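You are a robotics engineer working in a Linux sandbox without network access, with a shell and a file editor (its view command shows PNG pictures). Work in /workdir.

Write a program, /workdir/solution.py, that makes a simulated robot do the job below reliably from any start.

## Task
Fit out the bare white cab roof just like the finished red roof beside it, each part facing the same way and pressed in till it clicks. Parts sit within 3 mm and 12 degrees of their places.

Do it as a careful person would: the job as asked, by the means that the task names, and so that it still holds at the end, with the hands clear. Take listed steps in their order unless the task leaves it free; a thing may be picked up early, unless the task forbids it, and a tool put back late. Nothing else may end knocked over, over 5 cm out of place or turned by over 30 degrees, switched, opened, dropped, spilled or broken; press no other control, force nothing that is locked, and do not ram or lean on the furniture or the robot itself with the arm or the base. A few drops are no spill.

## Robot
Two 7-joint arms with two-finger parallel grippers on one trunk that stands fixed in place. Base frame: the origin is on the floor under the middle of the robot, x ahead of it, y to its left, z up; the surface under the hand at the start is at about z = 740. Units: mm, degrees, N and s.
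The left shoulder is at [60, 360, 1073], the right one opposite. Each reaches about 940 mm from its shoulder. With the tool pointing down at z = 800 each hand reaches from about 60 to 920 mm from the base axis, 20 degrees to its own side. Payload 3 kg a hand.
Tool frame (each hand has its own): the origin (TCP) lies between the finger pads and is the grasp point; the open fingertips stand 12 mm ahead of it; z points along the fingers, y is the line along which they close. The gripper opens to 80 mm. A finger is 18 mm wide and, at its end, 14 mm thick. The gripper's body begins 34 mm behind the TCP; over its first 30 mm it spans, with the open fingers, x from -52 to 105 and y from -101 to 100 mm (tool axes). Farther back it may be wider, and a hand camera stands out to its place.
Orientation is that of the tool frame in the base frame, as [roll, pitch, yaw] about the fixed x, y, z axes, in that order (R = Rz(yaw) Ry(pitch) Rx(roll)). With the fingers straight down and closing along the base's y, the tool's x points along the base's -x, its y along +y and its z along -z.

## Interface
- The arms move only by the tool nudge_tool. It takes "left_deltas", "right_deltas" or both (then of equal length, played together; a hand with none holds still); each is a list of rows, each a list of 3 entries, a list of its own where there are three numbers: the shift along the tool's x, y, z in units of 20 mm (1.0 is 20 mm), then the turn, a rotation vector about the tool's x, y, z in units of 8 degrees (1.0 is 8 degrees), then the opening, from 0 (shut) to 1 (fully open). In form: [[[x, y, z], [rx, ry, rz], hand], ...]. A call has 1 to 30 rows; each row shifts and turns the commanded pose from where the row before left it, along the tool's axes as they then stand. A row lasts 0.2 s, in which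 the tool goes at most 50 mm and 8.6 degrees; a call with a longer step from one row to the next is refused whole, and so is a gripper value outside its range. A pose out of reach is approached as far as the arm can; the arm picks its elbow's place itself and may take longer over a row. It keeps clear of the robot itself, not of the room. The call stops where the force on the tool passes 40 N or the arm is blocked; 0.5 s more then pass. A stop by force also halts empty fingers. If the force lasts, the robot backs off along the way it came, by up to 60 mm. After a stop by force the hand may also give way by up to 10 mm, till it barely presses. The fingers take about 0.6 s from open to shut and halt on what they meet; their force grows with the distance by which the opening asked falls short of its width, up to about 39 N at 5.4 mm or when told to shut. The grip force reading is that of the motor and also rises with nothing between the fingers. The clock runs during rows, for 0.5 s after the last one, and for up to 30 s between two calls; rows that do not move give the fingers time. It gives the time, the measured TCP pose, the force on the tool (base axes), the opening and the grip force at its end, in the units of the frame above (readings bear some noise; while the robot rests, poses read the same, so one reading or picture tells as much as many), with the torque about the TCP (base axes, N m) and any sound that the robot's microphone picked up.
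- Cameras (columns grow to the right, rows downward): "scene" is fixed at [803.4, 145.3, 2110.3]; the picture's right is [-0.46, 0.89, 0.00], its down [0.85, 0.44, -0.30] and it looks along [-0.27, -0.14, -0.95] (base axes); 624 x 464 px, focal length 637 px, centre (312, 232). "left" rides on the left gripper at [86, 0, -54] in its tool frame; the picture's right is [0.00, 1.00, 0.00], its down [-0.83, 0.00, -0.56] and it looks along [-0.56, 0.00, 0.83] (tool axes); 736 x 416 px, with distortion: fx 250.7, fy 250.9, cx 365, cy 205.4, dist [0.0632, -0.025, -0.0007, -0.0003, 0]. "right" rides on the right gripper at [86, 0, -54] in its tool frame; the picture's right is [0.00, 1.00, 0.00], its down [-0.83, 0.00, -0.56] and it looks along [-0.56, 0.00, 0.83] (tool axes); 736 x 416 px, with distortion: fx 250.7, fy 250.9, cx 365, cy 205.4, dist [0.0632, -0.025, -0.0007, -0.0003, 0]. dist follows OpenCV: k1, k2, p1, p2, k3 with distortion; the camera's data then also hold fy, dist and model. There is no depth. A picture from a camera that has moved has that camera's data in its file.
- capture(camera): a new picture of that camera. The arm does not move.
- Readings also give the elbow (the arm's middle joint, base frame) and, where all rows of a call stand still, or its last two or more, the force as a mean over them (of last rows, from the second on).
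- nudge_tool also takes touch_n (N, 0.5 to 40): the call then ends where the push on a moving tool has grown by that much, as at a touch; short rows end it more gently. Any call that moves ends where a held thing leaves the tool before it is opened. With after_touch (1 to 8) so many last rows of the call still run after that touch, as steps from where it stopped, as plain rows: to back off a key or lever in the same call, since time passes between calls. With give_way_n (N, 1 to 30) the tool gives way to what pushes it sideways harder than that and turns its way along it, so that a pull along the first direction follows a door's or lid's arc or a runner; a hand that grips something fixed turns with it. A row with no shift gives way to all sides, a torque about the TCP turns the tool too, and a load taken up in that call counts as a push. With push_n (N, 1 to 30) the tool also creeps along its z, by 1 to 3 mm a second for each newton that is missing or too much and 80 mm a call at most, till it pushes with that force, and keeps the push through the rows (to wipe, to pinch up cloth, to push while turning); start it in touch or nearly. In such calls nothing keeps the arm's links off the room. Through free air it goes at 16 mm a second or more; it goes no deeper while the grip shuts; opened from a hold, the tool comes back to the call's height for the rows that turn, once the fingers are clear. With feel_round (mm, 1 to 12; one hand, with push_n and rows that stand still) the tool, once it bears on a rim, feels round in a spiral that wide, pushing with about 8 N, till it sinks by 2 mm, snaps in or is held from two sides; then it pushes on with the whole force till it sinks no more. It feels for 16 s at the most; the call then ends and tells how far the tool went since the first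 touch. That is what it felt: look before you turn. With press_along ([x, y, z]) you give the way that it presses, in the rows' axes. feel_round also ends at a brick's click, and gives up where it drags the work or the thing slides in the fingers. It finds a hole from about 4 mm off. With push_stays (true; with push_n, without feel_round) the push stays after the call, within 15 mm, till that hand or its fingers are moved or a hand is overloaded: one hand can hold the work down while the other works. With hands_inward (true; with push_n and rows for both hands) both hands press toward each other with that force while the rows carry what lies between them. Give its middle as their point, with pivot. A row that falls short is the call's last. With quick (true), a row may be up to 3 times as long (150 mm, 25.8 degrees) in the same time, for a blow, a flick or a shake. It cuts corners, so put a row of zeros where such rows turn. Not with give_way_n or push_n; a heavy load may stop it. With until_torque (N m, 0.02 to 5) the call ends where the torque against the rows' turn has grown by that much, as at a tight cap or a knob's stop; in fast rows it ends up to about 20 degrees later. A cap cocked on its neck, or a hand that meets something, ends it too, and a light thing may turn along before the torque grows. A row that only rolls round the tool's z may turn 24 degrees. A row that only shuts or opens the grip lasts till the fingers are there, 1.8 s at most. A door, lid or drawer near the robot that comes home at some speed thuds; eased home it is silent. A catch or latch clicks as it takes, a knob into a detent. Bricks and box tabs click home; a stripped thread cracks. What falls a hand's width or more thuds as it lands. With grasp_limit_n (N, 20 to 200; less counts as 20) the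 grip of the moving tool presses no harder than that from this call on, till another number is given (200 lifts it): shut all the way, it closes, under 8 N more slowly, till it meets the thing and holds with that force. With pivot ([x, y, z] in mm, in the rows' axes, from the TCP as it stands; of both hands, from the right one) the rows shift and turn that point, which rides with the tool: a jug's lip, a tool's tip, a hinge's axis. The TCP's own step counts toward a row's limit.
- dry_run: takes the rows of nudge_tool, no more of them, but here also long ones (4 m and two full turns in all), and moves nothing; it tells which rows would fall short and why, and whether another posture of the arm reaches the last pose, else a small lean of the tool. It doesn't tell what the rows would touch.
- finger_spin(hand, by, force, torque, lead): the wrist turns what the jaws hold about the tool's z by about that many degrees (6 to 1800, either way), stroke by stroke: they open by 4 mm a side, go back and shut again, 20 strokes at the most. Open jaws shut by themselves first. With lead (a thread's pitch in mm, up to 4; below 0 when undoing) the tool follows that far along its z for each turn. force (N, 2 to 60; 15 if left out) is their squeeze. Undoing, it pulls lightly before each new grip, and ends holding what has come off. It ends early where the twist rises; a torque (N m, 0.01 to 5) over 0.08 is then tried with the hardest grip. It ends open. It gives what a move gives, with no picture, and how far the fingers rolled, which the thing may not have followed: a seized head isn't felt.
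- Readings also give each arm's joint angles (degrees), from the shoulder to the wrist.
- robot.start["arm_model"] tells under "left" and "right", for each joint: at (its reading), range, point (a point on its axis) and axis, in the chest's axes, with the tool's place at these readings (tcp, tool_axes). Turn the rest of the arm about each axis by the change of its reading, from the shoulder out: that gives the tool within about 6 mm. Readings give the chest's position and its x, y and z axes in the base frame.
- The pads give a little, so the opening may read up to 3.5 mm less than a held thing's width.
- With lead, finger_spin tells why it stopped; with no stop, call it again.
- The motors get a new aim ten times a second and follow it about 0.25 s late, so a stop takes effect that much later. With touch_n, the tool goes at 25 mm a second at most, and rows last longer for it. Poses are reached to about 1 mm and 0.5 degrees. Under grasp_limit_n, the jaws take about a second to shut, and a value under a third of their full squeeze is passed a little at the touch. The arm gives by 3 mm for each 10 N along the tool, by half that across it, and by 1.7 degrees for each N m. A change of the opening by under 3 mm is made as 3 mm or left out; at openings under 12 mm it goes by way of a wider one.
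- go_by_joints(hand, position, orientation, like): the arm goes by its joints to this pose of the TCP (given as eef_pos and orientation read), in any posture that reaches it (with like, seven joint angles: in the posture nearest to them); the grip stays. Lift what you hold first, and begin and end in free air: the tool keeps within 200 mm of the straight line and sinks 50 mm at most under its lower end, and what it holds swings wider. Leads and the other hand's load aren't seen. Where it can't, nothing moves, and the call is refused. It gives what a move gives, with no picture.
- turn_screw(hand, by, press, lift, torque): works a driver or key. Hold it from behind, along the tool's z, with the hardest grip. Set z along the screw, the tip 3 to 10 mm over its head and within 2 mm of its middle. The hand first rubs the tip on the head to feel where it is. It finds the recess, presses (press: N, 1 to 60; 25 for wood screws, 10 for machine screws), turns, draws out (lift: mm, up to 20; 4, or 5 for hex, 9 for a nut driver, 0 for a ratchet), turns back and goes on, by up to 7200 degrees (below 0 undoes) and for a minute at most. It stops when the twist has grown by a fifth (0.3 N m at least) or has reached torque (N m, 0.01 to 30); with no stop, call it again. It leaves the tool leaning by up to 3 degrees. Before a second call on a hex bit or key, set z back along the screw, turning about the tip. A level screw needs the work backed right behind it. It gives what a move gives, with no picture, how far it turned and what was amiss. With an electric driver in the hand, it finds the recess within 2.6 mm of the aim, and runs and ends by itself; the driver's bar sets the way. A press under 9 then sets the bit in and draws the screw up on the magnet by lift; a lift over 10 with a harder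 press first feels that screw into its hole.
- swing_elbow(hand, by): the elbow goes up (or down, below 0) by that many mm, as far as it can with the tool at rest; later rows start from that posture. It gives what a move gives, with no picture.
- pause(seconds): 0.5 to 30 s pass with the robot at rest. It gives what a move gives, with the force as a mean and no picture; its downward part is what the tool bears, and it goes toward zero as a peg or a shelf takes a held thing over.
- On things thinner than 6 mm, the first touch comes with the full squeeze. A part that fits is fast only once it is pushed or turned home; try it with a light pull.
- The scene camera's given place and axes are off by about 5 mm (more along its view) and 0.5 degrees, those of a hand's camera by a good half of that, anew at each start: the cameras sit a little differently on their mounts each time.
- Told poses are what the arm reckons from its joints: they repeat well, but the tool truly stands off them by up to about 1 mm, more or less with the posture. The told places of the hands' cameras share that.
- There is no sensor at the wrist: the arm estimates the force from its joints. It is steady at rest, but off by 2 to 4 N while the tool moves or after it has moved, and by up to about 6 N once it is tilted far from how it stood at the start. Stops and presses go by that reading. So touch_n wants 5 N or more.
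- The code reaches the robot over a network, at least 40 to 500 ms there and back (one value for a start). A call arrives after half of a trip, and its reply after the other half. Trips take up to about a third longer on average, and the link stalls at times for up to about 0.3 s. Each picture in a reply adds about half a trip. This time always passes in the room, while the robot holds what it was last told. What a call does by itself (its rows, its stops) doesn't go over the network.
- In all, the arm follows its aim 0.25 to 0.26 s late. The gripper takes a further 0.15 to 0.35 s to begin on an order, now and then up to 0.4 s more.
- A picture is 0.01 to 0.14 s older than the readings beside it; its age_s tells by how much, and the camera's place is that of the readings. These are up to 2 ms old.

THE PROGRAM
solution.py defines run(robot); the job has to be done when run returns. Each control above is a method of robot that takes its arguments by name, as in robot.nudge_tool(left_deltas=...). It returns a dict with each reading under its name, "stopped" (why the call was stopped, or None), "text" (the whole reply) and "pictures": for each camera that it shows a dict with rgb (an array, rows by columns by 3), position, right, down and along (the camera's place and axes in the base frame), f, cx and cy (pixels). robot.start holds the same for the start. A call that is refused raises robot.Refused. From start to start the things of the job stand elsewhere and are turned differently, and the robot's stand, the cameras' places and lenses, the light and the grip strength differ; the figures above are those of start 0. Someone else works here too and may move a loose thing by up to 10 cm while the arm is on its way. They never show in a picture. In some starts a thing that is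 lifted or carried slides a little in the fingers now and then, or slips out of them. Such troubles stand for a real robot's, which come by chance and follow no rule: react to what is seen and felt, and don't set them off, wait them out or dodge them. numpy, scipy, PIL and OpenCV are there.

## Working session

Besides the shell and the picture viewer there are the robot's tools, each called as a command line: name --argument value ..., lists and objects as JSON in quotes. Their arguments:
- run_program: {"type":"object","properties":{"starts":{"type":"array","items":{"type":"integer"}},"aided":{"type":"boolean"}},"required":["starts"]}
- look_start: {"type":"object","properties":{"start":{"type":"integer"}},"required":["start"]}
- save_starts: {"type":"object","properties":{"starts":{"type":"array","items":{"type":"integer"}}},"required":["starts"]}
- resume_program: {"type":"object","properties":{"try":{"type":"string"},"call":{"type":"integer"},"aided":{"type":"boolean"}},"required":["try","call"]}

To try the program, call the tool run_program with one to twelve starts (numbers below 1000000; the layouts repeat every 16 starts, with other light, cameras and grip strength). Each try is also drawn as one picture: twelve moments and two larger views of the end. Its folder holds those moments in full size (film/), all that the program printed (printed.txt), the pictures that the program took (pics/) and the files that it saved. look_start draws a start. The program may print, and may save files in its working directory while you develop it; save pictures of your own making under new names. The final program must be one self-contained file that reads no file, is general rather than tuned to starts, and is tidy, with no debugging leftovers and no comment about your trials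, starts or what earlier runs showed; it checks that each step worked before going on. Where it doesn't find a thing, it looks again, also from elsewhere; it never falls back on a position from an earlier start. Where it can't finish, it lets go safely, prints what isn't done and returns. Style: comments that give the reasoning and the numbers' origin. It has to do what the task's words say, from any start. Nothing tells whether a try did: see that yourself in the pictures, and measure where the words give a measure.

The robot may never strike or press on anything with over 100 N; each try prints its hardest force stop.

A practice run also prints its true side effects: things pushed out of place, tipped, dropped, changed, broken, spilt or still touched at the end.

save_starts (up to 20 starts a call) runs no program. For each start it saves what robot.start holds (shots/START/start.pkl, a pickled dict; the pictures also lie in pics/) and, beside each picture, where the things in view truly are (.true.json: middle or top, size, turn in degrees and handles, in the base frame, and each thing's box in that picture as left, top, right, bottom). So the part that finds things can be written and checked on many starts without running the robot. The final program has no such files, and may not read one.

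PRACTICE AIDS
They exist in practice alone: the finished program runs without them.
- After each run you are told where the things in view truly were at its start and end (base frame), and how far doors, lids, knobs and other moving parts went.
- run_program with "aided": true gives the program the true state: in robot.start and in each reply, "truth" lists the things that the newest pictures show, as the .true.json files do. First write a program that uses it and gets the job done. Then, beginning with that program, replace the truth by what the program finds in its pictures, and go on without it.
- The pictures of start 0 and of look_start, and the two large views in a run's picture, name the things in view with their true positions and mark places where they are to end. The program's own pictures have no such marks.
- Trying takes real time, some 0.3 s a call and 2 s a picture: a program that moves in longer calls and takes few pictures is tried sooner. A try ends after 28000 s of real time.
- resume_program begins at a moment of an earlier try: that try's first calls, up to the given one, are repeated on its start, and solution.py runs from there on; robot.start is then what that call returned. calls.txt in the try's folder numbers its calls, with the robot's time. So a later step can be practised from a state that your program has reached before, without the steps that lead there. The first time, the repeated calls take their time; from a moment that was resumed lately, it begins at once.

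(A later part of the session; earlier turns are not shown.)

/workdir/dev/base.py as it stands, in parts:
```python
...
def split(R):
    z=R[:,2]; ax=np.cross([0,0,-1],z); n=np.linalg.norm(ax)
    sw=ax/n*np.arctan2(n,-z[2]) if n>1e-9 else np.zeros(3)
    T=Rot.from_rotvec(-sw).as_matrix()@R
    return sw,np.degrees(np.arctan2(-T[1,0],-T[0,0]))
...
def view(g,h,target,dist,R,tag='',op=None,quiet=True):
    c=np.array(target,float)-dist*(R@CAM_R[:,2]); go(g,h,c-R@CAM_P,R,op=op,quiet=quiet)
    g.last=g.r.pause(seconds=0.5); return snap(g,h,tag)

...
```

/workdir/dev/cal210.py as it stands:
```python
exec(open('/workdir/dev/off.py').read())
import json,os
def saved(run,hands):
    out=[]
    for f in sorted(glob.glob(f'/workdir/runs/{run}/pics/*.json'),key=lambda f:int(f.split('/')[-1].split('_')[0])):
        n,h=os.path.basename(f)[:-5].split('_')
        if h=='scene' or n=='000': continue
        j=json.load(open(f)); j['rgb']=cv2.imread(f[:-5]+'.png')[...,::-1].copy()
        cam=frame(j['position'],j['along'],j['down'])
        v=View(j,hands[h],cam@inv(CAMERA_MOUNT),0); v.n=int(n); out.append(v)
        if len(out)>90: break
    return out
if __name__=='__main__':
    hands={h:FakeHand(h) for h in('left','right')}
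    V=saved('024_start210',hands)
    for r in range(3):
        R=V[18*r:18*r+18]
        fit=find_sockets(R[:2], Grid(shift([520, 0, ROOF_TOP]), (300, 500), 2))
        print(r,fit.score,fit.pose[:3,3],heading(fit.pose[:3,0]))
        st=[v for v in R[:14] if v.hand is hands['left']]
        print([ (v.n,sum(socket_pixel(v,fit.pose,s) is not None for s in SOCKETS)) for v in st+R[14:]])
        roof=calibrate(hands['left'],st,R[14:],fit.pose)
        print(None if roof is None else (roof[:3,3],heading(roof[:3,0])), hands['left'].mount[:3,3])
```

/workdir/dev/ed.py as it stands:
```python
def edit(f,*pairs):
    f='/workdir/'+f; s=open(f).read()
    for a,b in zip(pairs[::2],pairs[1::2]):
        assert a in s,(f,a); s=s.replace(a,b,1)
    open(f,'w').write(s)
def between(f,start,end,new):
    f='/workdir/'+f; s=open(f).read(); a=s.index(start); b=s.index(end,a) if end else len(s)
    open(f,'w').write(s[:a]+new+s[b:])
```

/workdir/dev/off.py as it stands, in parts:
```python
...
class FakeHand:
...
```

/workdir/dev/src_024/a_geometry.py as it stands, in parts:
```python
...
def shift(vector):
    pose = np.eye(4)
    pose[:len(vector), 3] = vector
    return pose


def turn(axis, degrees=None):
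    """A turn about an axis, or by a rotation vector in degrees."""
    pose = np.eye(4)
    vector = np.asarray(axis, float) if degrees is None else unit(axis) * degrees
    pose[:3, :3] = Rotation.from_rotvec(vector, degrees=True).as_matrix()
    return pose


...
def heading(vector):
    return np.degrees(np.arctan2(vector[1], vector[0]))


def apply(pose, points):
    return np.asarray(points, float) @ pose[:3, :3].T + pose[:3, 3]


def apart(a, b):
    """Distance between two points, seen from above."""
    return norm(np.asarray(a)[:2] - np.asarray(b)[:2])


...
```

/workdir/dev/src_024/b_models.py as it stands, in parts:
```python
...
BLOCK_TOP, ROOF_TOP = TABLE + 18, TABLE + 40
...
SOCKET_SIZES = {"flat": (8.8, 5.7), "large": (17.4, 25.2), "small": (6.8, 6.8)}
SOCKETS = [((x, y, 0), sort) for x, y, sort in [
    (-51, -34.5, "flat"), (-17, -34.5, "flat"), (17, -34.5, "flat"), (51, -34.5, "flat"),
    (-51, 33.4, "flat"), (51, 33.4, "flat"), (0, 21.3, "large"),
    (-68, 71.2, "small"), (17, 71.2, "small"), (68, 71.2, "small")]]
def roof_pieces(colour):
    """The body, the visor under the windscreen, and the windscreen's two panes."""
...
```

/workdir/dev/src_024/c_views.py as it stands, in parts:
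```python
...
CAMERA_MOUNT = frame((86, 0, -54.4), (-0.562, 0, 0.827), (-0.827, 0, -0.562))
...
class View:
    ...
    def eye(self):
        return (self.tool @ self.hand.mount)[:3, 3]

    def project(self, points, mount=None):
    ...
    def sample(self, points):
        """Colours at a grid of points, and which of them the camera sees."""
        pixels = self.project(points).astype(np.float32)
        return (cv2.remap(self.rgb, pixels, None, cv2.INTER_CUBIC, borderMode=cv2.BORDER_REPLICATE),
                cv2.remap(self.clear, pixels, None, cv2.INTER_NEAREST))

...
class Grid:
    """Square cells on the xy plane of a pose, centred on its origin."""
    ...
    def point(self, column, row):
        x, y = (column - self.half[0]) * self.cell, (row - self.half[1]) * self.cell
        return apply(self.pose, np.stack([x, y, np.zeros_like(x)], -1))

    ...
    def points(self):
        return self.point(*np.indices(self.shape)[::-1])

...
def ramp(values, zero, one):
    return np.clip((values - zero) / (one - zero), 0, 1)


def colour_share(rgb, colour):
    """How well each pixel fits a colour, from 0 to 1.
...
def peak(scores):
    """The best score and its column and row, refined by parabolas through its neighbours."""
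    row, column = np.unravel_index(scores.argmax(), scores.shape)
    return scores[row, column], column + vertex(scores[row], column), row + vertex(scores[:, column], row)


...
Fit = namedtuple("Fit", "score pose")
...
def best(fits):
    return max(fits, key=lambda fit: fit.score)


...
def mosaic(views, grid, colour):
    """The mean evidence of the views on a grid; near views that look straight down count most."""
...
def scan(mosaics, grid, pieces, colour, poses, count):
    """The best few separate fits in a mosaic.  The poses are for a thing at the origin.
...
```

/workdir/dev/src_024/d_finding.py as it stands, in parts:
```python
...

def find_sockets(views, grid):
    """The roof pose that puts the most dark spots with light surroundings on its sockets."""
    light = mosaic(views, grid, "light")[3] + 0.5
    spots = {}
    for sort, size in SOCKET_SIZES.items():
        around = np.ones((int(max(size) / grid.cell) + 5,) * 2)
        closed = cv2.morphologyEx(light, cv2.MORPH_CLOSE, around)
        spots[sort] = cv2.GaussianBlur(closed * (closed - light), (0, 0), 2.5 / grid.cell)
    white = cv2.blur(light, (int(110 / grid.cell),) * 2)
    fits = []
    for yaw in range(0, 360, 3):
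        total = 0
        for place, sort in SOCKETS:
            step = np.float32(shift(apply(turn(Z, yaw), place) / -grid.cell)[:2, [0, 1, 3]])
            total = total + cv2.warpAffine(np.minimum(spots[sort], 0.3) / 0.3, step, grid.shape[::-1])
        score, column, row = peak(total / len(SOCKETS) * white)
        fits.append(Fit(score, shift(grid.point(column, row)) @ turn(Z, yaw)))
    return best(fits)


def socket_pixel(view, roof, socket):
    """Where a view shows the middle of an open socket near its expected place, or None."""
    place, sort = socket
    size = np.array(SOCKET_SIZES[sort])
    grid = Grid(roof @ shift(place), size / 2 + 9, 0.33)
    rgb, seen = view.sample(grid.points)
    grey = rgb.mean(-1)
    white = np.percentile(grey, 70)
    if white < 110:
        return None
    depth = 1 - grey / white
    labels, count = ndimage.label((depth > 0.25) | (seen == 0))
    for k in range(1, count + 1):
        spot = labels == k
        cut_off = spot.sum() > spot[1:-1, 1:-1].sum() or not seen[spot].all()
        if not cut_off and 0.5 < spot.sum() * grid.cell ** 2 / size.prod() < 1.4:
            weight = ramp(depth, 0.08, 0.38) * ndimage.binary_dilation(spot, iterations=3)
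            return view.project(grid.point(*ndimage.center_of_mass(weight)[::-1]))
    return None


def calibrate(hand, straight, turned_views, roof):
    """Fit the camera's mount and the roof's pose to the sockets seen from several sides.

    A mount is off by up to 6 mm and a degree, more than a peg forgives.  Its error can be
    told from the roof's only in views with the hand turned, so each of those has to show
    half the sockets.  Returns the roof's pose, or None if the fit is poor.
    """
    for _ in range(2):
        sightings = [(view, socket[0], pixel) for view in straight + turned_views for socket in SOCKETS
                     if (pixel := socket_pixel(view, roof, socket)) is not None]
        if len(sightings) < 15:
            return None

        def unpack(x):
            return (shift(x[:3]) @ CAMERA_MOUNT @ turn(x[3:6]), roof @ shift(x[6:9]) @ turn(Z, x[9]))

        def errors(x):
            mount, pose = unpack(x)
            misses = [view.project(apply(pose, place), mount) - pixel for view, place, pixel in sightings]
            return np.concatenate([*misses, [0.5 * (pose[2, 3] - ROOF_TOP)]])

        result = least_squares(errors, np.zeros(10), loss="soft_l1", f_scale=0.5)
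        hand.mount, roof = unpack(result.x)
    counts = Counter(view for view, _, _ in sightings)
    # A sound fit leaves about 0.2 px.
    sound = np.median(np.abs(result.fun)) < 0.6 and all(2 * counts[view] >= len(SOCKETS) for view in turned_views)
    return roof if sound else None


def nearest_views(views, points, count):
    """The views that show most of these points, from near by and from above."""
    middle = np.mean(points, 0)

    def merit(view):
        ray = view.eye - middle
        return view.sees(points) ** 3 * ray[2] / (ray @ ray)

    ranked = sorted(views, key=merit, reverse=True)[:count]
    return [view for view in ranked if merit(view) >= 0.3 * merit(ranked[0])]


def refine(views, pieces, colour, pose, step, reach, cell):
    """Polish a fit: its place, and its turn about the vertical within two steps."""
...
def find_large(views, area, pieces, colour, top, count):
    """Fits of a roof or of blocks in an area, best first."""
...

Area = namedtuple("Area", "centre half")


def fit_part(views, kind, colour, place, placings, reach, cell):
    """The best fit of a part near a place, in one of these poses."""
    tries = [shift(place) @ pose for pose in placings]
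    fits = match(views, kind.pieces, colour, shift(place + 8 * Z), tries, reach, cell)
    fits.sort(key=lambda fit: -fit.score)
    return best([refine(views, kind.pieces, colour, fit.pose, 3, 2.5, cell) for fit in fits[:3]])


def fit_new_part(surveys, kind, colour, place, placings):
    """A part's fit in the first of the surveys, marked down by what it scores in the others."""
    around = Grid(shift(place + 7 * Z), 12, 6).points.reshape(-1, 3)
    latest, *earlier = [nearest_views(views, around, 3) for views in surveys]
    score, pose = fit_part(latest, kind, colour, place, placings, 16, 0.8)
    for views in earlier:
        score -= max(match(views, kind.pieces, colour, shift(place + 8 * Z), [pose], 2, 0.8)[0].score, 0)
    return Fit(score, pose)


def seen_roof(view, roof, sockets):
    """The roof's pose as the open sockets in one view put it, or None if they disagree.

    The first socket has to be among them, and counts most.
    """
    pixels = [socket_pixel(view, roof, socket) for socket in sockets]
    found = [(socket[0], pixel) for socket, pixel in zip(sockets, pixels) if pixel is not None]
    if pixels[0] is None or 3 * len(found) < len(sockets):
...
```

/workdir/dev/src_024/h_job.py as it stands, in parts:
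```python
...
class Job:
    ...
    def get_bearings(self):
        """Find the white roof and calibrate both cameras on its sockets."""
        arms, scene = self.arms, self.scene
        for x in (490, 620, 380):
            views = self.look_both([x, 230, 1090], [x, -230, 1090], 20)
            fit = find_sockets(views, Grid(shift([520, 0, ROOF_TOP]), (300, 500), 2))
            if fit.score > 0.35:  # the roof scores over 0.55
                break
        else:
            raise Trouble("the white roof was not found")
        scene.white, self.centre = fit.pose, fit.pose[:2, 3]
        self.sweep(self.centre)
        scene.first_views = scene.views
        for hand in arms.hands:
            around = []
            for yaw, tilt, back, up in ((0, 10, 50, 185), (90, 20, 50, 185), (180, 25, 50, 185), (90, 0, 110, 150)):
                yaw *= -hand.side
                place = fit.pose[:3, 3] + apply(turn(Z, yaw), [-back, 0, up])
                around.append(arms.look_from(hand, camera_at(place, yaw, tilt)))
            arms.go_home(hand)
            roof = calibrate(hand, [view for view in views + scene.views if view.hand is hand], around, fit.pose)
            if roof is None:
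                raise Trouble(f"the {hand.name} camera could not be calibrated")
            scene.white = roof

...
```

```bash
cd /workdir; cat > /tmp/e.py <<'E'
exec(open('/workdir/dev/ed.py').read())
between('src/d_finding.py','def find_sockets(','def socket_pixel(','''Area = namedtuple("Area", "centre half")


def find_sockets(view, area):
    """The roof pose in an area that puts the most dark spots with white all round on its sockets."""
    grid = Grid(shift([*area.centre, ROOF_TOP]), area.half, 2.0)
    rgb, seen = view.sample(grid.points)
    grey = np.float32(rgb).mean(-1)
    white = grey * colour_share(rgb, "light") * seen
    spots = {}
    for sort, size in SOCKET_SIZES.items():
        radius = round((norm(size) / 2 + 3) / grid.cell)
        ring = cv2.circle(np.zeros((2 * radius + 1,) * 2, np.uint8), (radius, radius), radius, 1)
        depth = 1 - grey / (cv2.erode(white, ring) + 1)
        # The spots are widened by a cell, which makes up for the coarse steps of the turn.
        spots[sort] = cv2.GaussianBlur(cv2.dilate(ramp(depth, 0.08, 0.25), np.ones((3, 3))), (0, 0), 1)
    fits = []
    for yaw in range(0, 360, 3):
        total = 0
        for place, sort in SOCKETS:
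            step = np.float32(shift(apply(turn(Z, yaw), place) / -grid.cell)[:2, [0, 1, 3]])
            total = total + cv2.warpAffine(spots[sort], step, grid.shape[::-1])
        score, column, row = peak(total / len(SOCKETS))
        fits.append(Fit(score, shift(grid.point(column, row)) @ turn(Z, yaw)))
    return best(fits)


''')
between('src/d_finding.py','def calibrate(','def nearest_views(','''def calibrate(hand, straight, turned_views, centre):
    """Fit the camera's mount and the pose of the roof near centre to the sockets seen from several sides.

    A mount is off by up to 6 mm and a degree, more than a peg forgives.  Its error can be
    told from the roof's only in views with the hand turned, so each of those has to show
    half the sockets where the fit puts them.  Returns the roof's pose, or None if they don't.
    """
    # Till the mount is known, each of those views shows the roof in another place.
    guesses = {view: find_sockets(view, Area(centre, 200)).pose for view in turned_views}
    roof = guesses[turned_views[0]]
    sightings = [(view, socket[0], pixel) for view in straight + turned_views for socket in SOCKETS
                 if (pixel := socket_pixel(view, guesses.get(view, roof), socket)) is not None]

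    def unpack(x):
        return (shift(x[:3]) @ CAMERA_MOUNT @ turn(x[3:6]), roof @ shift(x[6:9]) @ turn(Z, x[9]))

    def errors(x):
        mount, pose = unpack(x)
        misses = [view.project(apply(pose, place), mount) - pixel for view, place, pixel in sightings]
        return np.concatenate([*misses, [0.5 * (pose[2, 3] - ROOF_TOP)]])

    result = least_squares(errors, np.zeros(10), loss="soft_l1", f_scale=0.5)
    # A sound fit leaves about 0.3 px.
    hits = Counter(view for (view, _, _), miss in zip(sightings, result.fun[:-1].reshape(-1, 2)) if norm(miss) < 1.5)
    PEEK(result, sightings, turned_views)
    if any(2 * hits[view] < len(SOCKETS) for view in turned_views):
        return None
    hand.mount, roof = unpack(result.x)
    return roof


''')
s=open('/workdir/src/d_finding.py').read()
a=s.rindex('Area = namedtuple("Area", "centre half")\n\n\n')
s=s[:a]+s[a+len('Area = namedtuple("Area", "centre half")\n\n\n'):]
open('/workdir/src/d_finding.py','w').write(s)
edit('src/h_job.py','''            fit = find_sockets(views, Grid(shift([520, 0, ROOF_TOP]), (300, 500), 2))
''','''            fit = best([find_sockets(view, Area((520, 0), (330, 550))) for view in views])
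''','fit.score > 0.35:  # the roof scores over 0.55','fit.score > 0.6:  # the roof scores over 0.8, all else under 0.5',
'if view.hand is hand], around, fit.pose)','if view.hand is hand], around, self.centre)')
E
python3 /tmp/e.py; grep -n "Area = " src/*.py; sed -n 30,62p src/h_job.py; grep -n "def PEEK" -A8 dev/wrap.py
cat > dev/cal2.py <<'E'
exec(open('/workdir/dev/cal210.py').read().split("if __name__")[0])
def PEEK(result,sightings,tv):
    m=norm(result.fun[:-1].reshape(-1,2),axis=1)
    global msg
    msg='n %d med %.2f '%(len(m),np.median(m))+' '.join('%d:%.2f'%(len(x),np.sort(x)[4]) if len(x)>4 else '%d:--'%len(x) for x in [[e for s,e in zip(sightings,m) if s[0] is v] for v in tv])
for run in sys.argv[1:]:
    hands={h:FakeHand(h) for h in('left','right')}
    try: V=saved(run,hands)
    except Exception as e: continue
    if len(V)<22 or abs(V[0].eye[2]-1090)>8: continue
    V=V[{'024_start210':36,'024_start217':15}.get(run,0):]
    fit=best([find_sockets(view, Area((520, 0), (330, 550))) for view in V[:2]]); o=[];rs=[]
    for h,ar in zip(hands.values(),(V[14:18],V[18:22])):
        r=calibrate(h,[v for v in V[:14] if v.hand is h],ar,fit.pose[:2,3]); rs.append(r)
        o.append(msg+(' FAIL' if r is None else ' e %s'%np.round(h.mount[:3,3]-CAMERA_MOUNT[:3,3],0)))
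    print(run[4:],' | '.join(o),'' if any(r is None for r in rs) else 'd %.1f'%apart(rs[0][:3,3],rs[1][:3,3]),flush=True)
E
ls runs | grep -E '^0(1[0356789]|2[4])' | xargs -P 2 -n 4 env OMP_NUM_THREADS=1 python3 dev/cal2.py 2>&1 | sort
```

```text
src/d_finding.py:3:Area = namedtuple("Area", "centre half")
        self.arms.move({hand: hand.home for hand in self.arms.hands})

    def get_bearings(self):
        """Find the white roof and calibrate both cameras on its sockets."""
        arms, scene = self.arms, self.scene
        for x in (490, 620, 380):
            views = self.look_both([x, 230, 1090], [x, -230, 1090], 20)
            fit = best([find_sockets(view, Area((520, 0), (330, 550))) for view in views])
            if fit.score > 0.6:  # the roof scores over 0.8, all else under 0.5
                break
        else:
            raise Trouble("the white roof was not found")
        scene.white, self.centre = fit.pose, fit.pose[:2, 3]
        self.sweep(self.centre)
        scene.first_views = scene.views
        for hand in arms.hands:
            around = []
            for yaw, tilt, back, up in ((0, 10, 50, 185), (90, 20, 50, 185), (180, 25, 50, 185), (90, 0, 110, 150)):
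                yaw *= -hand.side
                place = fit.pose[:3, 3] + apply(turn(Z, yaw), [-back, 0, up])
                around.append(arms.look_from(hand, camera_at(place, yaw, tilt)))
            arms.go_home(hand)
            roof = calibrate(hand, [view for view in views + scene.views if view.hand is hand], around, self.centre)
            if roof is None:
                raise Trouble(f"the {hand.name} camera could not be calibrated")
            scene.white = roof

    def views_of(self, roof):
        """Two close pictures of a roof, at a right angle to each other."""
        arms = self.arms
        hand = min(arms.hands, key=lambda hand: apart(hand.shoulder, roof[:3, 3]))
        arms.go_home(arms.other(hand))
        hand.opening = 0
18:def PEEK(tag,cam,holder):
19-    A=JOB[0].arms; LOG.append(('note','peek '+tag)); A.look(cam); kind,held=holder.holds
20-    LOG.append(('held',tag,holder.name,kind.name,held,A.pose(holder)))
21-    t=TRUE(kind,apply(A.pose(holder)@held,kind.middle))
22-    if t: NOTE('   in hand',tag,(apply(inv(A.pose(holder)),t['centre'])-apply(held,kind.middle)).round(1),'tilt',t.get('tilt'),'yaw',t.get('yaw'),'w %.1f'%A.width(holder))
23-class Spy:
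24-    def __init__(s,r): s.r=r; s.start=r.start; s.Refused=r.Refused; s.drops=0; s.last=0; s.rng=np.random.default_rng(int(abs(r.start["left_eef_pos"][0])*10)+SEED)
25-    def capture(s,camera):
26-        r=s.r.capture(camera=camera); A=JOB[0].arms
start0 n 74 med 0.30 10:0.40 8:0.41 8:0.39 8:0.33 e [ 1.  1. -1.] | n 82 med 0.36 10:0.28 9:0.32 8:0.35 9:0.35 e [ 2. -4. -1.] d 1.4
start1 n 78 med 0.39 10:0.28 9:0.38 8:0.40 9:0.29 e [-1.  2. -5.] | n 81 med 0.37 10:0.26 9:0.18 8:0.48 9:0.41 e [-0. -0.  0.] d 1.9
start101 n 73 med 0.33 10:0.28 8:0.52 8:0.38 10:0.32 e [-3.  2. -0.] | n 75 med 0.31 10:0.35 9:0.31 7:0.39 9:0.24 e [ 2.  4. -1.] d 3.2
start104 n 76 med 0.23 10:0.29 8:0.17 8:0.34 10:0.15 e [-3.  2.  1.] | n 77 med 0.38 10:0.43 8:0.43 8:0.40 8:0.42 e [-1. -1.  2.] d 2.8
start106 n 76 med 0.26 10:0.46 8:0.30 8:0.42 10:0.16 e [-3.  0.  3.] | n 79 med 0.36 10:0.34 8:0.36 8:0.31 8:0.45 e [-1. -0.  1.] d 1.7
start107 n 79 med 0.30 10:0.28 10:0.25 8:0.27 10:0.31 e [-2.  0. -0.] | n 79 med 0.39 10:0.57 9:0.25 8:0.50 9:0.25 e [ 1.  0. -2.] d 2.3
start108 n 77 med 0.37 10:0.28 9:0.40 8:0.38 10:0.44 e [-1.  1.  0.] | n 85 med 0.30 10:0.28 8:0.35 8:0.33 8:0.41 e [ 1.  2. -4.] d 3.2
start110 n 75 med 0.33 10:0.26 8:0.21 8:0.47 9:0.29 e [-2.  0. -0.] | n 81 med 0.37 10:0.42 8:0.38 8:0.26 8:0.47 e [-0.  2. -1.] d 1.2
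start111 n 74 med 0.26 10:0.21 8:0.39 8:0.35 8:0.32 e [-2.  6.  3.] | n 79 med 0.34 10:0.29 8:0.23 8:0.39 9:0.31 e [-2.  2.  3.] d 2.4
start112 n 76 med 0.25 10:0.25 8:0.40 8:0.24 10:0.25 e [-1.  3. -4.] | n 81 med 0.31 10:0.27 8:0.39 8:0.24 9:0.37 e [-2. -1. -0.] d 1.8
start113 n 75 med 0.30 10:0.32 9:0.32 8:0.35 9:0.26 e [-1.  2.  1.] | n 83 med 0.34 10:0.51 9:0.32 8:0.20 9:0.27 e [ 2.  2. -2.] d 1.7
start114 n 68 med 0.25 10:0.27 9:0.14 8:0.22 10:0.23 e [-5.  3.  6.] | n 83 med 0.31 10:0.21 9:0.50 8:0.41 8:0.41 e [ 4.  0. -6.] d 1.8
start115 n 75 med 0.28 10:0.26 8:0.39 8:0.53 9:0.39 e [-1.  1.  2.] | n 80 med 0.29 10:0.32 8:0.37 8:0.22 8:0.33 e [-1.  1. -1.] d 2.8
start119 n 74 med 0.25 10:0.23 8:0.23 8:0.20 8:0.29 e [ 3.  0. -0.] | n 81 med 0.30 10:0.15 8:0.37 8:0.37 9:0.34 e [-2. -1.  3.] d 1.7
start12 n 74 med 0.32 10:0.21 8:0.25 8:0.37 8:0.36 e [-2. -1.  1.] | n 84 med 0.39 10:0.39 8:0.35 8:0.39 9:0.39 e [-6. -2.  0.] d 1.8
start12 n 74 med 0.41 10:0.37 8:0.34 8:0.47 8:0.34 e [-2. -1.  1.] | n 84 med 0.40 10:0.51 8:0.38 8:0.32 9:0.24 e [-6. -2. -0.] d 1.8
start13 n 74 med 0.27 10:0.35 8:0.26 8:0.41 9:0.21 e [-1.  2. -1.] | n 81 med 0.29 10:0.18 9:0.40 8:0.22 9:0.38 e [-1.  3.  4.] d 2.1
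start15 n 75 med 0.26 10:0.26 8:0.26 8:0.28 9:0.24 e [-1.  1.  1.] | n 81 med 0.35 10:0.15 8:0.35 8:0.29 9:0.38 e [-2.  1. -3.] d 3.3
start16 n 80 med 0.31 10:0.34 9:0.29 8:0.19 10:0.24 e [ 3. -2. -6.] | n 82 med 0.28 10:0.31 8:0.25 8:0.26 10:0.21 e [-1. -1. -1.] d 1.7
start18 n 75 med 0.37 10:0.38 8:0.51 8:0.37 10:0.27 e [-3.  2.  1.] | n 86 med 0.40 10:0.37 9:0.45 8:0.39 8:0.45 e [ 3. -0. -5.] d 2.3
start19 n 76 med 0.30 10:0.29 8:0.43 8:0.22 10:0.45 e [-3.  2.  1.] | n 72 med 0.34 10:0.35 8:0.32 8:0.54 8:0.37 e [-4. -1.  7.] d 2.6
start210 n 73 med 0.29 10:0.24 8:0.33 8:0.28 8:0.19 e [-2. -2.  1.] | n 87 med 0.30 9:0.24 9:0.21 8:0.38 10:0.46 e [ 3.  2. -5.] d 2.6
start212 n 75 med 0.28 10:0.35 8:0.25 8:0.39 9:0.29 e [-3. -2.  0.] | n 80 med 0.32 10:0.34 8:0.22 8:0.29 8:0.34 e [ 2. -1. -2.] d 2.3
start214 n 76 med 0.30 10:0.21 8:0.33 8:0.42 10:0.15 e [ 0.  3. -3.] | n 78 med 0.36 10:0.27 8:0.45 8:0.33 8:0.33 e [0. 2. 2.] d 2.3
start215 n 74 med 0.33 10:0.37 8:0.46 8:0.26 8:0.40 e [ 2. -1. -2.] | n 82 med 0.36 10:0.28 9:0.23 8:0.44 9:0.59 e [-0. -4.  5.] d 1.5
start216 n 76 med 0.31 10:0.23 8:0.27 8:0.28 10:0.24 e [0. 1. 1.] | n 81 med 0.36 10:0.35 8:0.30 8:0.29 8:0.36 e [ 2. -0. -4.] d 2.0
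start217 n 74 med 0.32 10:0.28 8:0.54 8:0.31 10:0.28 e [-2.  0.  4.] | n 83 med 0.34 10:0.13 9:0.43 8:0.31 8:0.34 e [-4.  0.  2.] d 1.5
start218 n 74 med 0.27 10:0.24 8:0.29 8:0.36 8:0.40 e [-1. -0.  2.] | n 80 med 0.33 10:0.29 8:0.43 8:0.34 8:0.35 e [-1.  0.  2.] d 2.0
start223 n 76 med 0.33 10:0.34 9:0.36 8:0.31 9:0.15 e [ 0. -1.  0.] | n 80 med 0.30 10:0.28 8:0.29 8:0.29 8:0.37 e [2. 2. 2.] d 1.9
start23 n 75 med 0.25 10:0.31 8:0.25 8:0.26 9:0.22 e [-0.  0.  2.] | n 81 med 0.24 10:0.22 8:0.24 8:0.21 8:0.32 e [ 4.  0. -6.] d 2.5
start25 n 76 med 0.27 10:0.25 9:0.24 8:0.25 10:0.16 e [-4. -1. -5.] | n 85 med 0.31 9:0.26 9:0.19 8:0.32 10:0.20 e [-1. -1.  1.] d 2.1
start26 n 75 med 0.31 10:0.25 8:0.26 8:0.37 9:0.33 e [-3.  0. -0.] | n 80 med 0.36 10:0.33 8:0.41 8:0.47 8:0.26 e [-2.  1.  4.] d 2.9
start27 n 80 med 0.28 10:0.27 10:0.30 8:0.38 10:0.23 e [ 2. -2. -0.] | n 76 med 0.24 10:0.20 9:0.36 8:0.41 9:0.24 e [-5. -0.  3.] d 2.6
start3 n 80 med 0.30 10:0.25 9:0.28 8:0.50 10:0.14 e [ 1. -2. -4.] | n 78 med 0.36 10:0.14 8:0.28 8:0.46 8:0.39 e [ 2.  0. -6.] d 2.9
start30 n 75 med 0.26 10:0.25 8:0.26 8:0.23 9:0.21 e [-1.  2. -4.] | n 83 med 0.34 10:0.42 9:0.30 8:0.22 10:0.36 e [-0.  0. -3.] d 2.6
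start4 n 69 med 0.28 10:0.31 8:0.33 8:0.25 10:0.25 e [-2.  0.  5.] | n 78 med 0.32 10:0.32 8:0.36 8:0.35 8:0.31 e [-2.  0.  0.] d 2.5
start5 n 73 med 0.33 10:0.20 8:0.33 8:0.37 10:0.32 e [-1. -1.  1.] | n 76 med 0.33 10:0.33 9:0.25 8:0.32 9:0.31 e [-2.  1. -1.] d 2.0
start6 n 76 med 0.26 10:0.33 8:0.28 8:0.32 10:0.26 e [-3. -0. -1.] | n 81 med 0.29 10:0.31 8:0.25 8:0.25 8:0.31 e [ 2.  3. -4.] d 1.8
start8 n 76 med 0.25 10:0.21 9:0.33 8:0.22 9:0.19 e [-3. -2.  1.] | n 83 med 0.32 10:0.22 8:0.42 8:0.34 10:0.28 e [-0. -2. -3.] d 2.3
start9 n 74 med 0.37 10:0.34 8:0.35 8:0.37 8:0.40 e [ 1. -4. -1.] | n 87 med 0.34 10:0.27 8:0.50 8:0.46 10:0.31 e [-0.  0. -2.] d 2.6
```

```bash
cd /workdir; sed -i '/PEEK(result, sightings, turned_views)/d' src/d_finding.py
cat > dev/flip.py <<'E'
exec(open('/workdir/dev/cal210.py').read().split("if __name__")[0].replace('if len(out)>90: break',''))
def both(views, area, pieces, colour, top):
    grid = Grid(shift([*area.centre, top]), area.half, 3.0)
    poses = [shift(top * Z) @ turn(Z, yaw) for yaw in range(0, 360, 5)]
    out=[]
    for rough in scan([mosaic(views, grid, colour)], grid, pieces, colour, poses, 2):
        near = nearest_views(views, Grid(rough.pose, 60, 20).points.reshape(-1, 3), 4)
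        out.append(sorted([refine(near, pieces, colour, rough.pose @ turn(Z, yaw), 3, 24, 1.5) for yaw in (0, 180)],key=lambda f:-f.score))
    out.sort(key=lambda p:-p[0].score)
    return '%.2f/%.2f/%.2f@%.0f'%(out[0][0].score,out[0][1].score,out[1][0].score,heading(out[0][0].pose[:3,0]))
for run in sys.argv[1:]:
    hands={h:FakeHand(h) for h in('left','right')}
    try: V=saved(run,hands)
    except Exception as e: continue
    if len(V)<24 or abs(V[0].eye[2]-1090)>8: continue
    V=V[{'024_start210':36,'024_start217':15}.get(run,0):]
    fit=best([find_sockets(view, Area((520, 0), (330, 550))) for view in V[:2]]); o=[];rs=[]
    sw=[abs(v.eye[2]-980)<4 for v in V]
    starts=[k for k in range(24,len(V)-12) if all(sw[k:k+12]) and not sw[k-1]]
    for h,ar in zip(hands.values(),(V[14:18],V[18:22])):
        r=calibrate(h,[v for v in V[:14] if v.hand is h],ar,fit.pose[:2,3])
    A=Area(r[:2,3],(300,520))
    print(run[4:],'%.0f'%heading(r[:3,0]),'W',' '.join(both(V[k:k+12],A,roof_pieces('light'),'light',ROOF_TOP) for k in [2]+starts[:3]),'end',both(V[-2:],Area(r[:2,3],240),roof_pieces('light'),'light',ROOF_TOP) if run>'018' else '','R',both(V[2:14],A,roof_pieces('red'),'red',ROOF_TOP),flush=True)
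E
ls runs | grep -E '^0(1[56789]|2[4])' | xargs -P 2 -n 4 env OMP_NUM_THREADS=1 python3 dev/flip.py 2>&1 | sort
```

```text
start101 88 W 0.33/-0.00/-0.14@89 end 0.51/-0.01/-0.17@88 R 0.18/-0.16/-0.14@-90
start104 -90 W 0.31/-0.08/-0.27@-90 0.22/-0.13/-0.26@-90 end 0.44/0.02/-0.18@-90 R 0.03/-0.24/-0.16@-88
start106 -90 W 0.33/-0.07/-0.06@-90 0.34/-0.07/-0.13@-90 0.25/-0.13/-0.13@-90 end 0.42/0.04/-0.18@-90 R 0.24/-0.12/-0.14@-85
start107 0 W 0.42/-0.04/-0.25@0 end 0.44/-0.03/-0.26@1 R 0.11/-0.20/-0.04@-90
start108 -89 W 0.39/-0.04/-0.12@-89 end 0.38/0.05/-0.46@-88 R 0.09/-0.21/-0.13@-98
start110 -92 W 0.33/-0.09/-0.25@-92 end 0.39/-0.01/-0.38@-93 R 0.05/-0.25/-0.05@-84
start111 -92 W 0.28/-0.10/-0.24@-92 end 0.40/0.03/-0.14@-92 R -0.03/-0.24/-0.20@-94
start112 -87 W 0.35/-0.08/-0.21@-87 end 0.46/0.06/-0.35@-87 R 0.10/-0.20/-0.14@-86
start113 -82 W 0.32/-0.09/-0.10@-82 end 0.36/0.02/-0.46@-81 R 0.10/-0.23/-0.19@-94
start114 -90 W 0.39/-0.08/-0.24@-90 0.37/-0.07/-0.29@-90 end 0.36/-0.00/-0.21@-91 R 0.08/-0.25/-0.14@-87
start115 -89 W 0.31/-0.10/-0.13@-89 end 0.44/0.03/-0.36@-92 R 0.18/-0.17/-0.16@-92
start119 -90 W 0.37/-0.06/-0.32@-90 0.37/-0.06/-0.32@-90 end 0.39/0.02/-0.15@-90 R -0.01/-0.21/-0.14@-89
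start12 -89 W 0.40/-0.07/-0.15@-89 0.30/-0.10/-0.14@-89 end  R 0.12/-0.15/-0.12@-97
start15 -92 W 0.33/-0.09/-0.31@-92 end  R -0.01/-0.23/-0.15@-94
start16 -87 W 0.34/-0.08/-0.22@-87 0.35/-0.08/-0.22@-87 end  R 0.09/-0.23/-0.14@-86
start18 -90 W 0.44/-0.06/-0.25@-90 0.42/-0.07/-0.25@-90 0.44/-0.06/-0.24@-90 0.40/-0.06/-0.26@-90 end  R 0.05/-0.24/-0.09@-87
start19 -89 W 0.24/-0.08/-0.14@-89 0.24/-0.10/-0.13@-89 0.22/-0.09/-0.13@-89 0.20/-0.10/-0.14@-89 end  R 0.19/-0.21/-0.22@-92
start210 -90 W 0.44/-0.04/-0.24@-90 end 0.35/0.04/-0.12@-87 R 0.06/-0.23/-0.08@-87
start212 -88 W 0.34/-0.08/-0.07@-88 0.35/-0.09/-0.08@-88 end 0.43/0.01/-0.22@-89 R 0.29/-0.04/-0.15@-86
start214 -90 W 0.34/-0.08/-0.29@-90 0.32/-0.09/-0.25@-90 end 0.40/0.04/-0.43@-90 R 0.00/-0.24/-0.14@-94
start215 -90 W 0.34/-0.10/-0.31@-90 0.30/-0.09/-0.31@-90 end 0.37/0.03/-0.14@-90 R 0.00/-0.23/-0.16@-89
start216 -90 W 0.33/-0.09/-0.24@-90 end 0.41/-0.01/-0.18@-90 R 0.07/-0.23/-0.15@-88
start217 -90 W 0.38/-0.07/-0.26@-90 end 0.31/-0.01/-0.47@-90 R 0.07/-0.25/-0.15@-94
start218 -90 W 0.37/-0.06/-0.15@-90 0.37/-0.05/-0.15@-90 end 0.41/0.03/-0.18@-90 R 0.16/-0.21/-0.12@-85
start223 -92 W 0.31/-0.10/-0.22@-92 end 0.31/-0.05/-0.14@-90 R -0.05/-0.24/-0.17@-93
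start23 -90 W 0.32/-0.10/-0.32@-90 0.30/-0.09/-0.32@-90 0.20/-0.13/-0.32@-90 0.25/-0.12/-0.31@-90 end  R -0.01/-0.22/-0.17@-89
start25 -90 W 0.45/-0.06/-0.27@-90 0.44/-0.06/-0.27@-90 0.41/-0.03/-0.27@-90 0.46/-0.07/-0.19@-90 end  R 0.03/-0.24/-0.08@-94
start26 -90 W 0.32/-0.08/-0.14@-90 0.29/-0.07/-0.14@-89 0.24/-0.13/-0.15@-90 0.22/-0.13/-0.07@-90 end  R 0.18/-0.22/-0.16@-85
start27 0 W 0.39/-0.02/-0.22@0 end  R 0.14/-0.19/-0.06@-90
start30 -92 W 0.33/-0.08/-0.27@-92 0.33/-0.08/-0.27@-92 0.31/-0.11/-0.26@-92 0.28/-0.09/-0.26@-91 end  R 0.03/-0.23/-0.15@-84
start5 88 W 0.32/-0.02/-0.16@88 end  R 0.15/-0.17/-0.14@-90
start8 -90 W 0.31/-0.10/-0.28@-90 end  R 0.01/-0.24/-0.16@-88
```

```bash
cd /workdir; cat > dev/red2.py <<'E'
exec(open('/workdir/dev/flip.py').read().split("for run in sys.argv")[0])
for run in sys.argv[1:]:
    hands={h:FakeHand(h) for h in('left','right')}
    V=saved(run,hands)
    V=V[{'024_start210':36,'024_start217':15}.get(run,0):]
    fit=best([find_sockets(view, Area((520, 0), (330, 550))) for view in V[:2]]); o=[];rs=[]
    for h,ar in zip(hands.values(),(V[14:18],V[18:22])):
        r=calibrate(h,[v for v in V[:14] if v.hand is h],ar,fit.pose[:2,3])
    A=Area(r[:2,3],(300,520))
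    fs=find_large(V[2:14],A,roof_pieces('red'),'red',ROOF_TOP,3)
    c=refine(V[22:24], roof_pieces("red"), "red", fs[0].pose, 0.7, 4, 1.0)
    g=Grid(fs[0].pose@shift(18*Y),(75,55),3); 
    print(run[4:],'W',r[:2,3].round(),' '.join('%.2f@%.0f,%.0f,%.0f'%(f.score,*f.pose[:2,3],heading(f.pose[:3,0])) for f in fs),'close %.2f'%c.score,'redshare %.2f'%(mosaic(V[2:14],g,'red')[3]+.5).mean(),flush=True)
E
ls runs | grep -E '^0(1[89]|2[4])' | xargs -P 2 -n 4 env OMP_NUM_THREADS=1 python3 dev/red2.py 2>&1 | sort
```

```text
start101 W [521.  81.] 0.23@494,424,-90 -0.17@524,80,89 -0.36@730,-341,7 close 0.37 redshare 0.73
start104 W [449.  89.] 0.06@454,428,-88 -0.15@446,89,-90 -0.35@683,-344,6 close 0.38 redshare 0.71
start106 W [547.  89.] 0.29@540,424,-85 -0.10@546,90,-90 -0.39@719,390,-90 close 0.39 redshare 0.72
start107 W [569.  60.] 0.11@622,442,-90 -0.13@569,59,1 -0.44@865,364,90 close 0.39 redshare 0.73
start108 W [663.  40.] 0.11@652,372,-98 -0.12@663,39,-89 -0.33@880,-392,6 close 0.31 redshare 0.72
start110 W [560.  49.] 0.06@564,385,-84 -0.02@560,48,-92 -0.37@739,108,-90 close 0.33 redshare 0.71
start111 W [409.   2.] -0.03@441,331,-94 -0.17@407,1,-92 -0.44@118,343,83 close 0.30 redshare 0.73
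start112 W [557. -79.] 0.13@555,287,-86 -0.12@557,-79,-87 -0.34@850,227,89 close 0.41 redshare 0.72
start113 W [610.  81.] 0.12@599,425,-94 -0.19@611,81,-82 -0.32@831,-344,6 close 0.30 redshare 0.73
start114 W [646.  90.] 0.10@647,430,-87 -0.09@646,91,-90 -0.31@880,-344,6 close 0.32 redshare 0.71
start115 W [458. -12.] 0.22@446,342,-92 -0.14@459,-14,-89 -0.43@634,36,-89 close 0.37 redshare 0.74
start119 W [598.  90.] 0.01@617,440,-89 -0.08@598,89,-90 -0.42@891,348,-90 close 0.36 redshare 0.74
start210 W [646.  90.] 0.10@649,430,-87 -0.03@648,91,-90 -0.31@882,-344,6 close 0.31 redshare 0.73
start212 W [601.  72.] 0.33@569,433,-86 -0.12@600,71,-88 -0.32@832,-343,7 close 0.42 redshare 0.74
start214 W [538.  45.] 0.03@531,385,-94 -0.12@538,44,-90 -0.39@719,86,90 close 0.31 redshare 0.72
start215 W [597.  89.] 0.00@617,442,-89 -0.13@598,90,-90 -0.43@891,350,-91 close 0.35 redshare 0.74
start216 W [447.  89.] 0.10@455,430,-88 -0.10@447,91,-90 -0.32@680,-344,6 close 0.37 redshare 0.72
start217 W [649.  89.] 0.09@639,436,-94 -0.09@647,89,-90 -0.36@883,-344,5 close 0.27 redshare 0.74
start218 W [548.  90.] 0.21@541,421,-85 -0.09@548,89,-90 -0.35@724,135,-89 close 0.38 redshare 0.72
start223 W [409.   2.] -0.04@443,331,-93 -0.17@409,2,-92 -0.41@112,-324,90 close 0.28 redshare 0.72
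```

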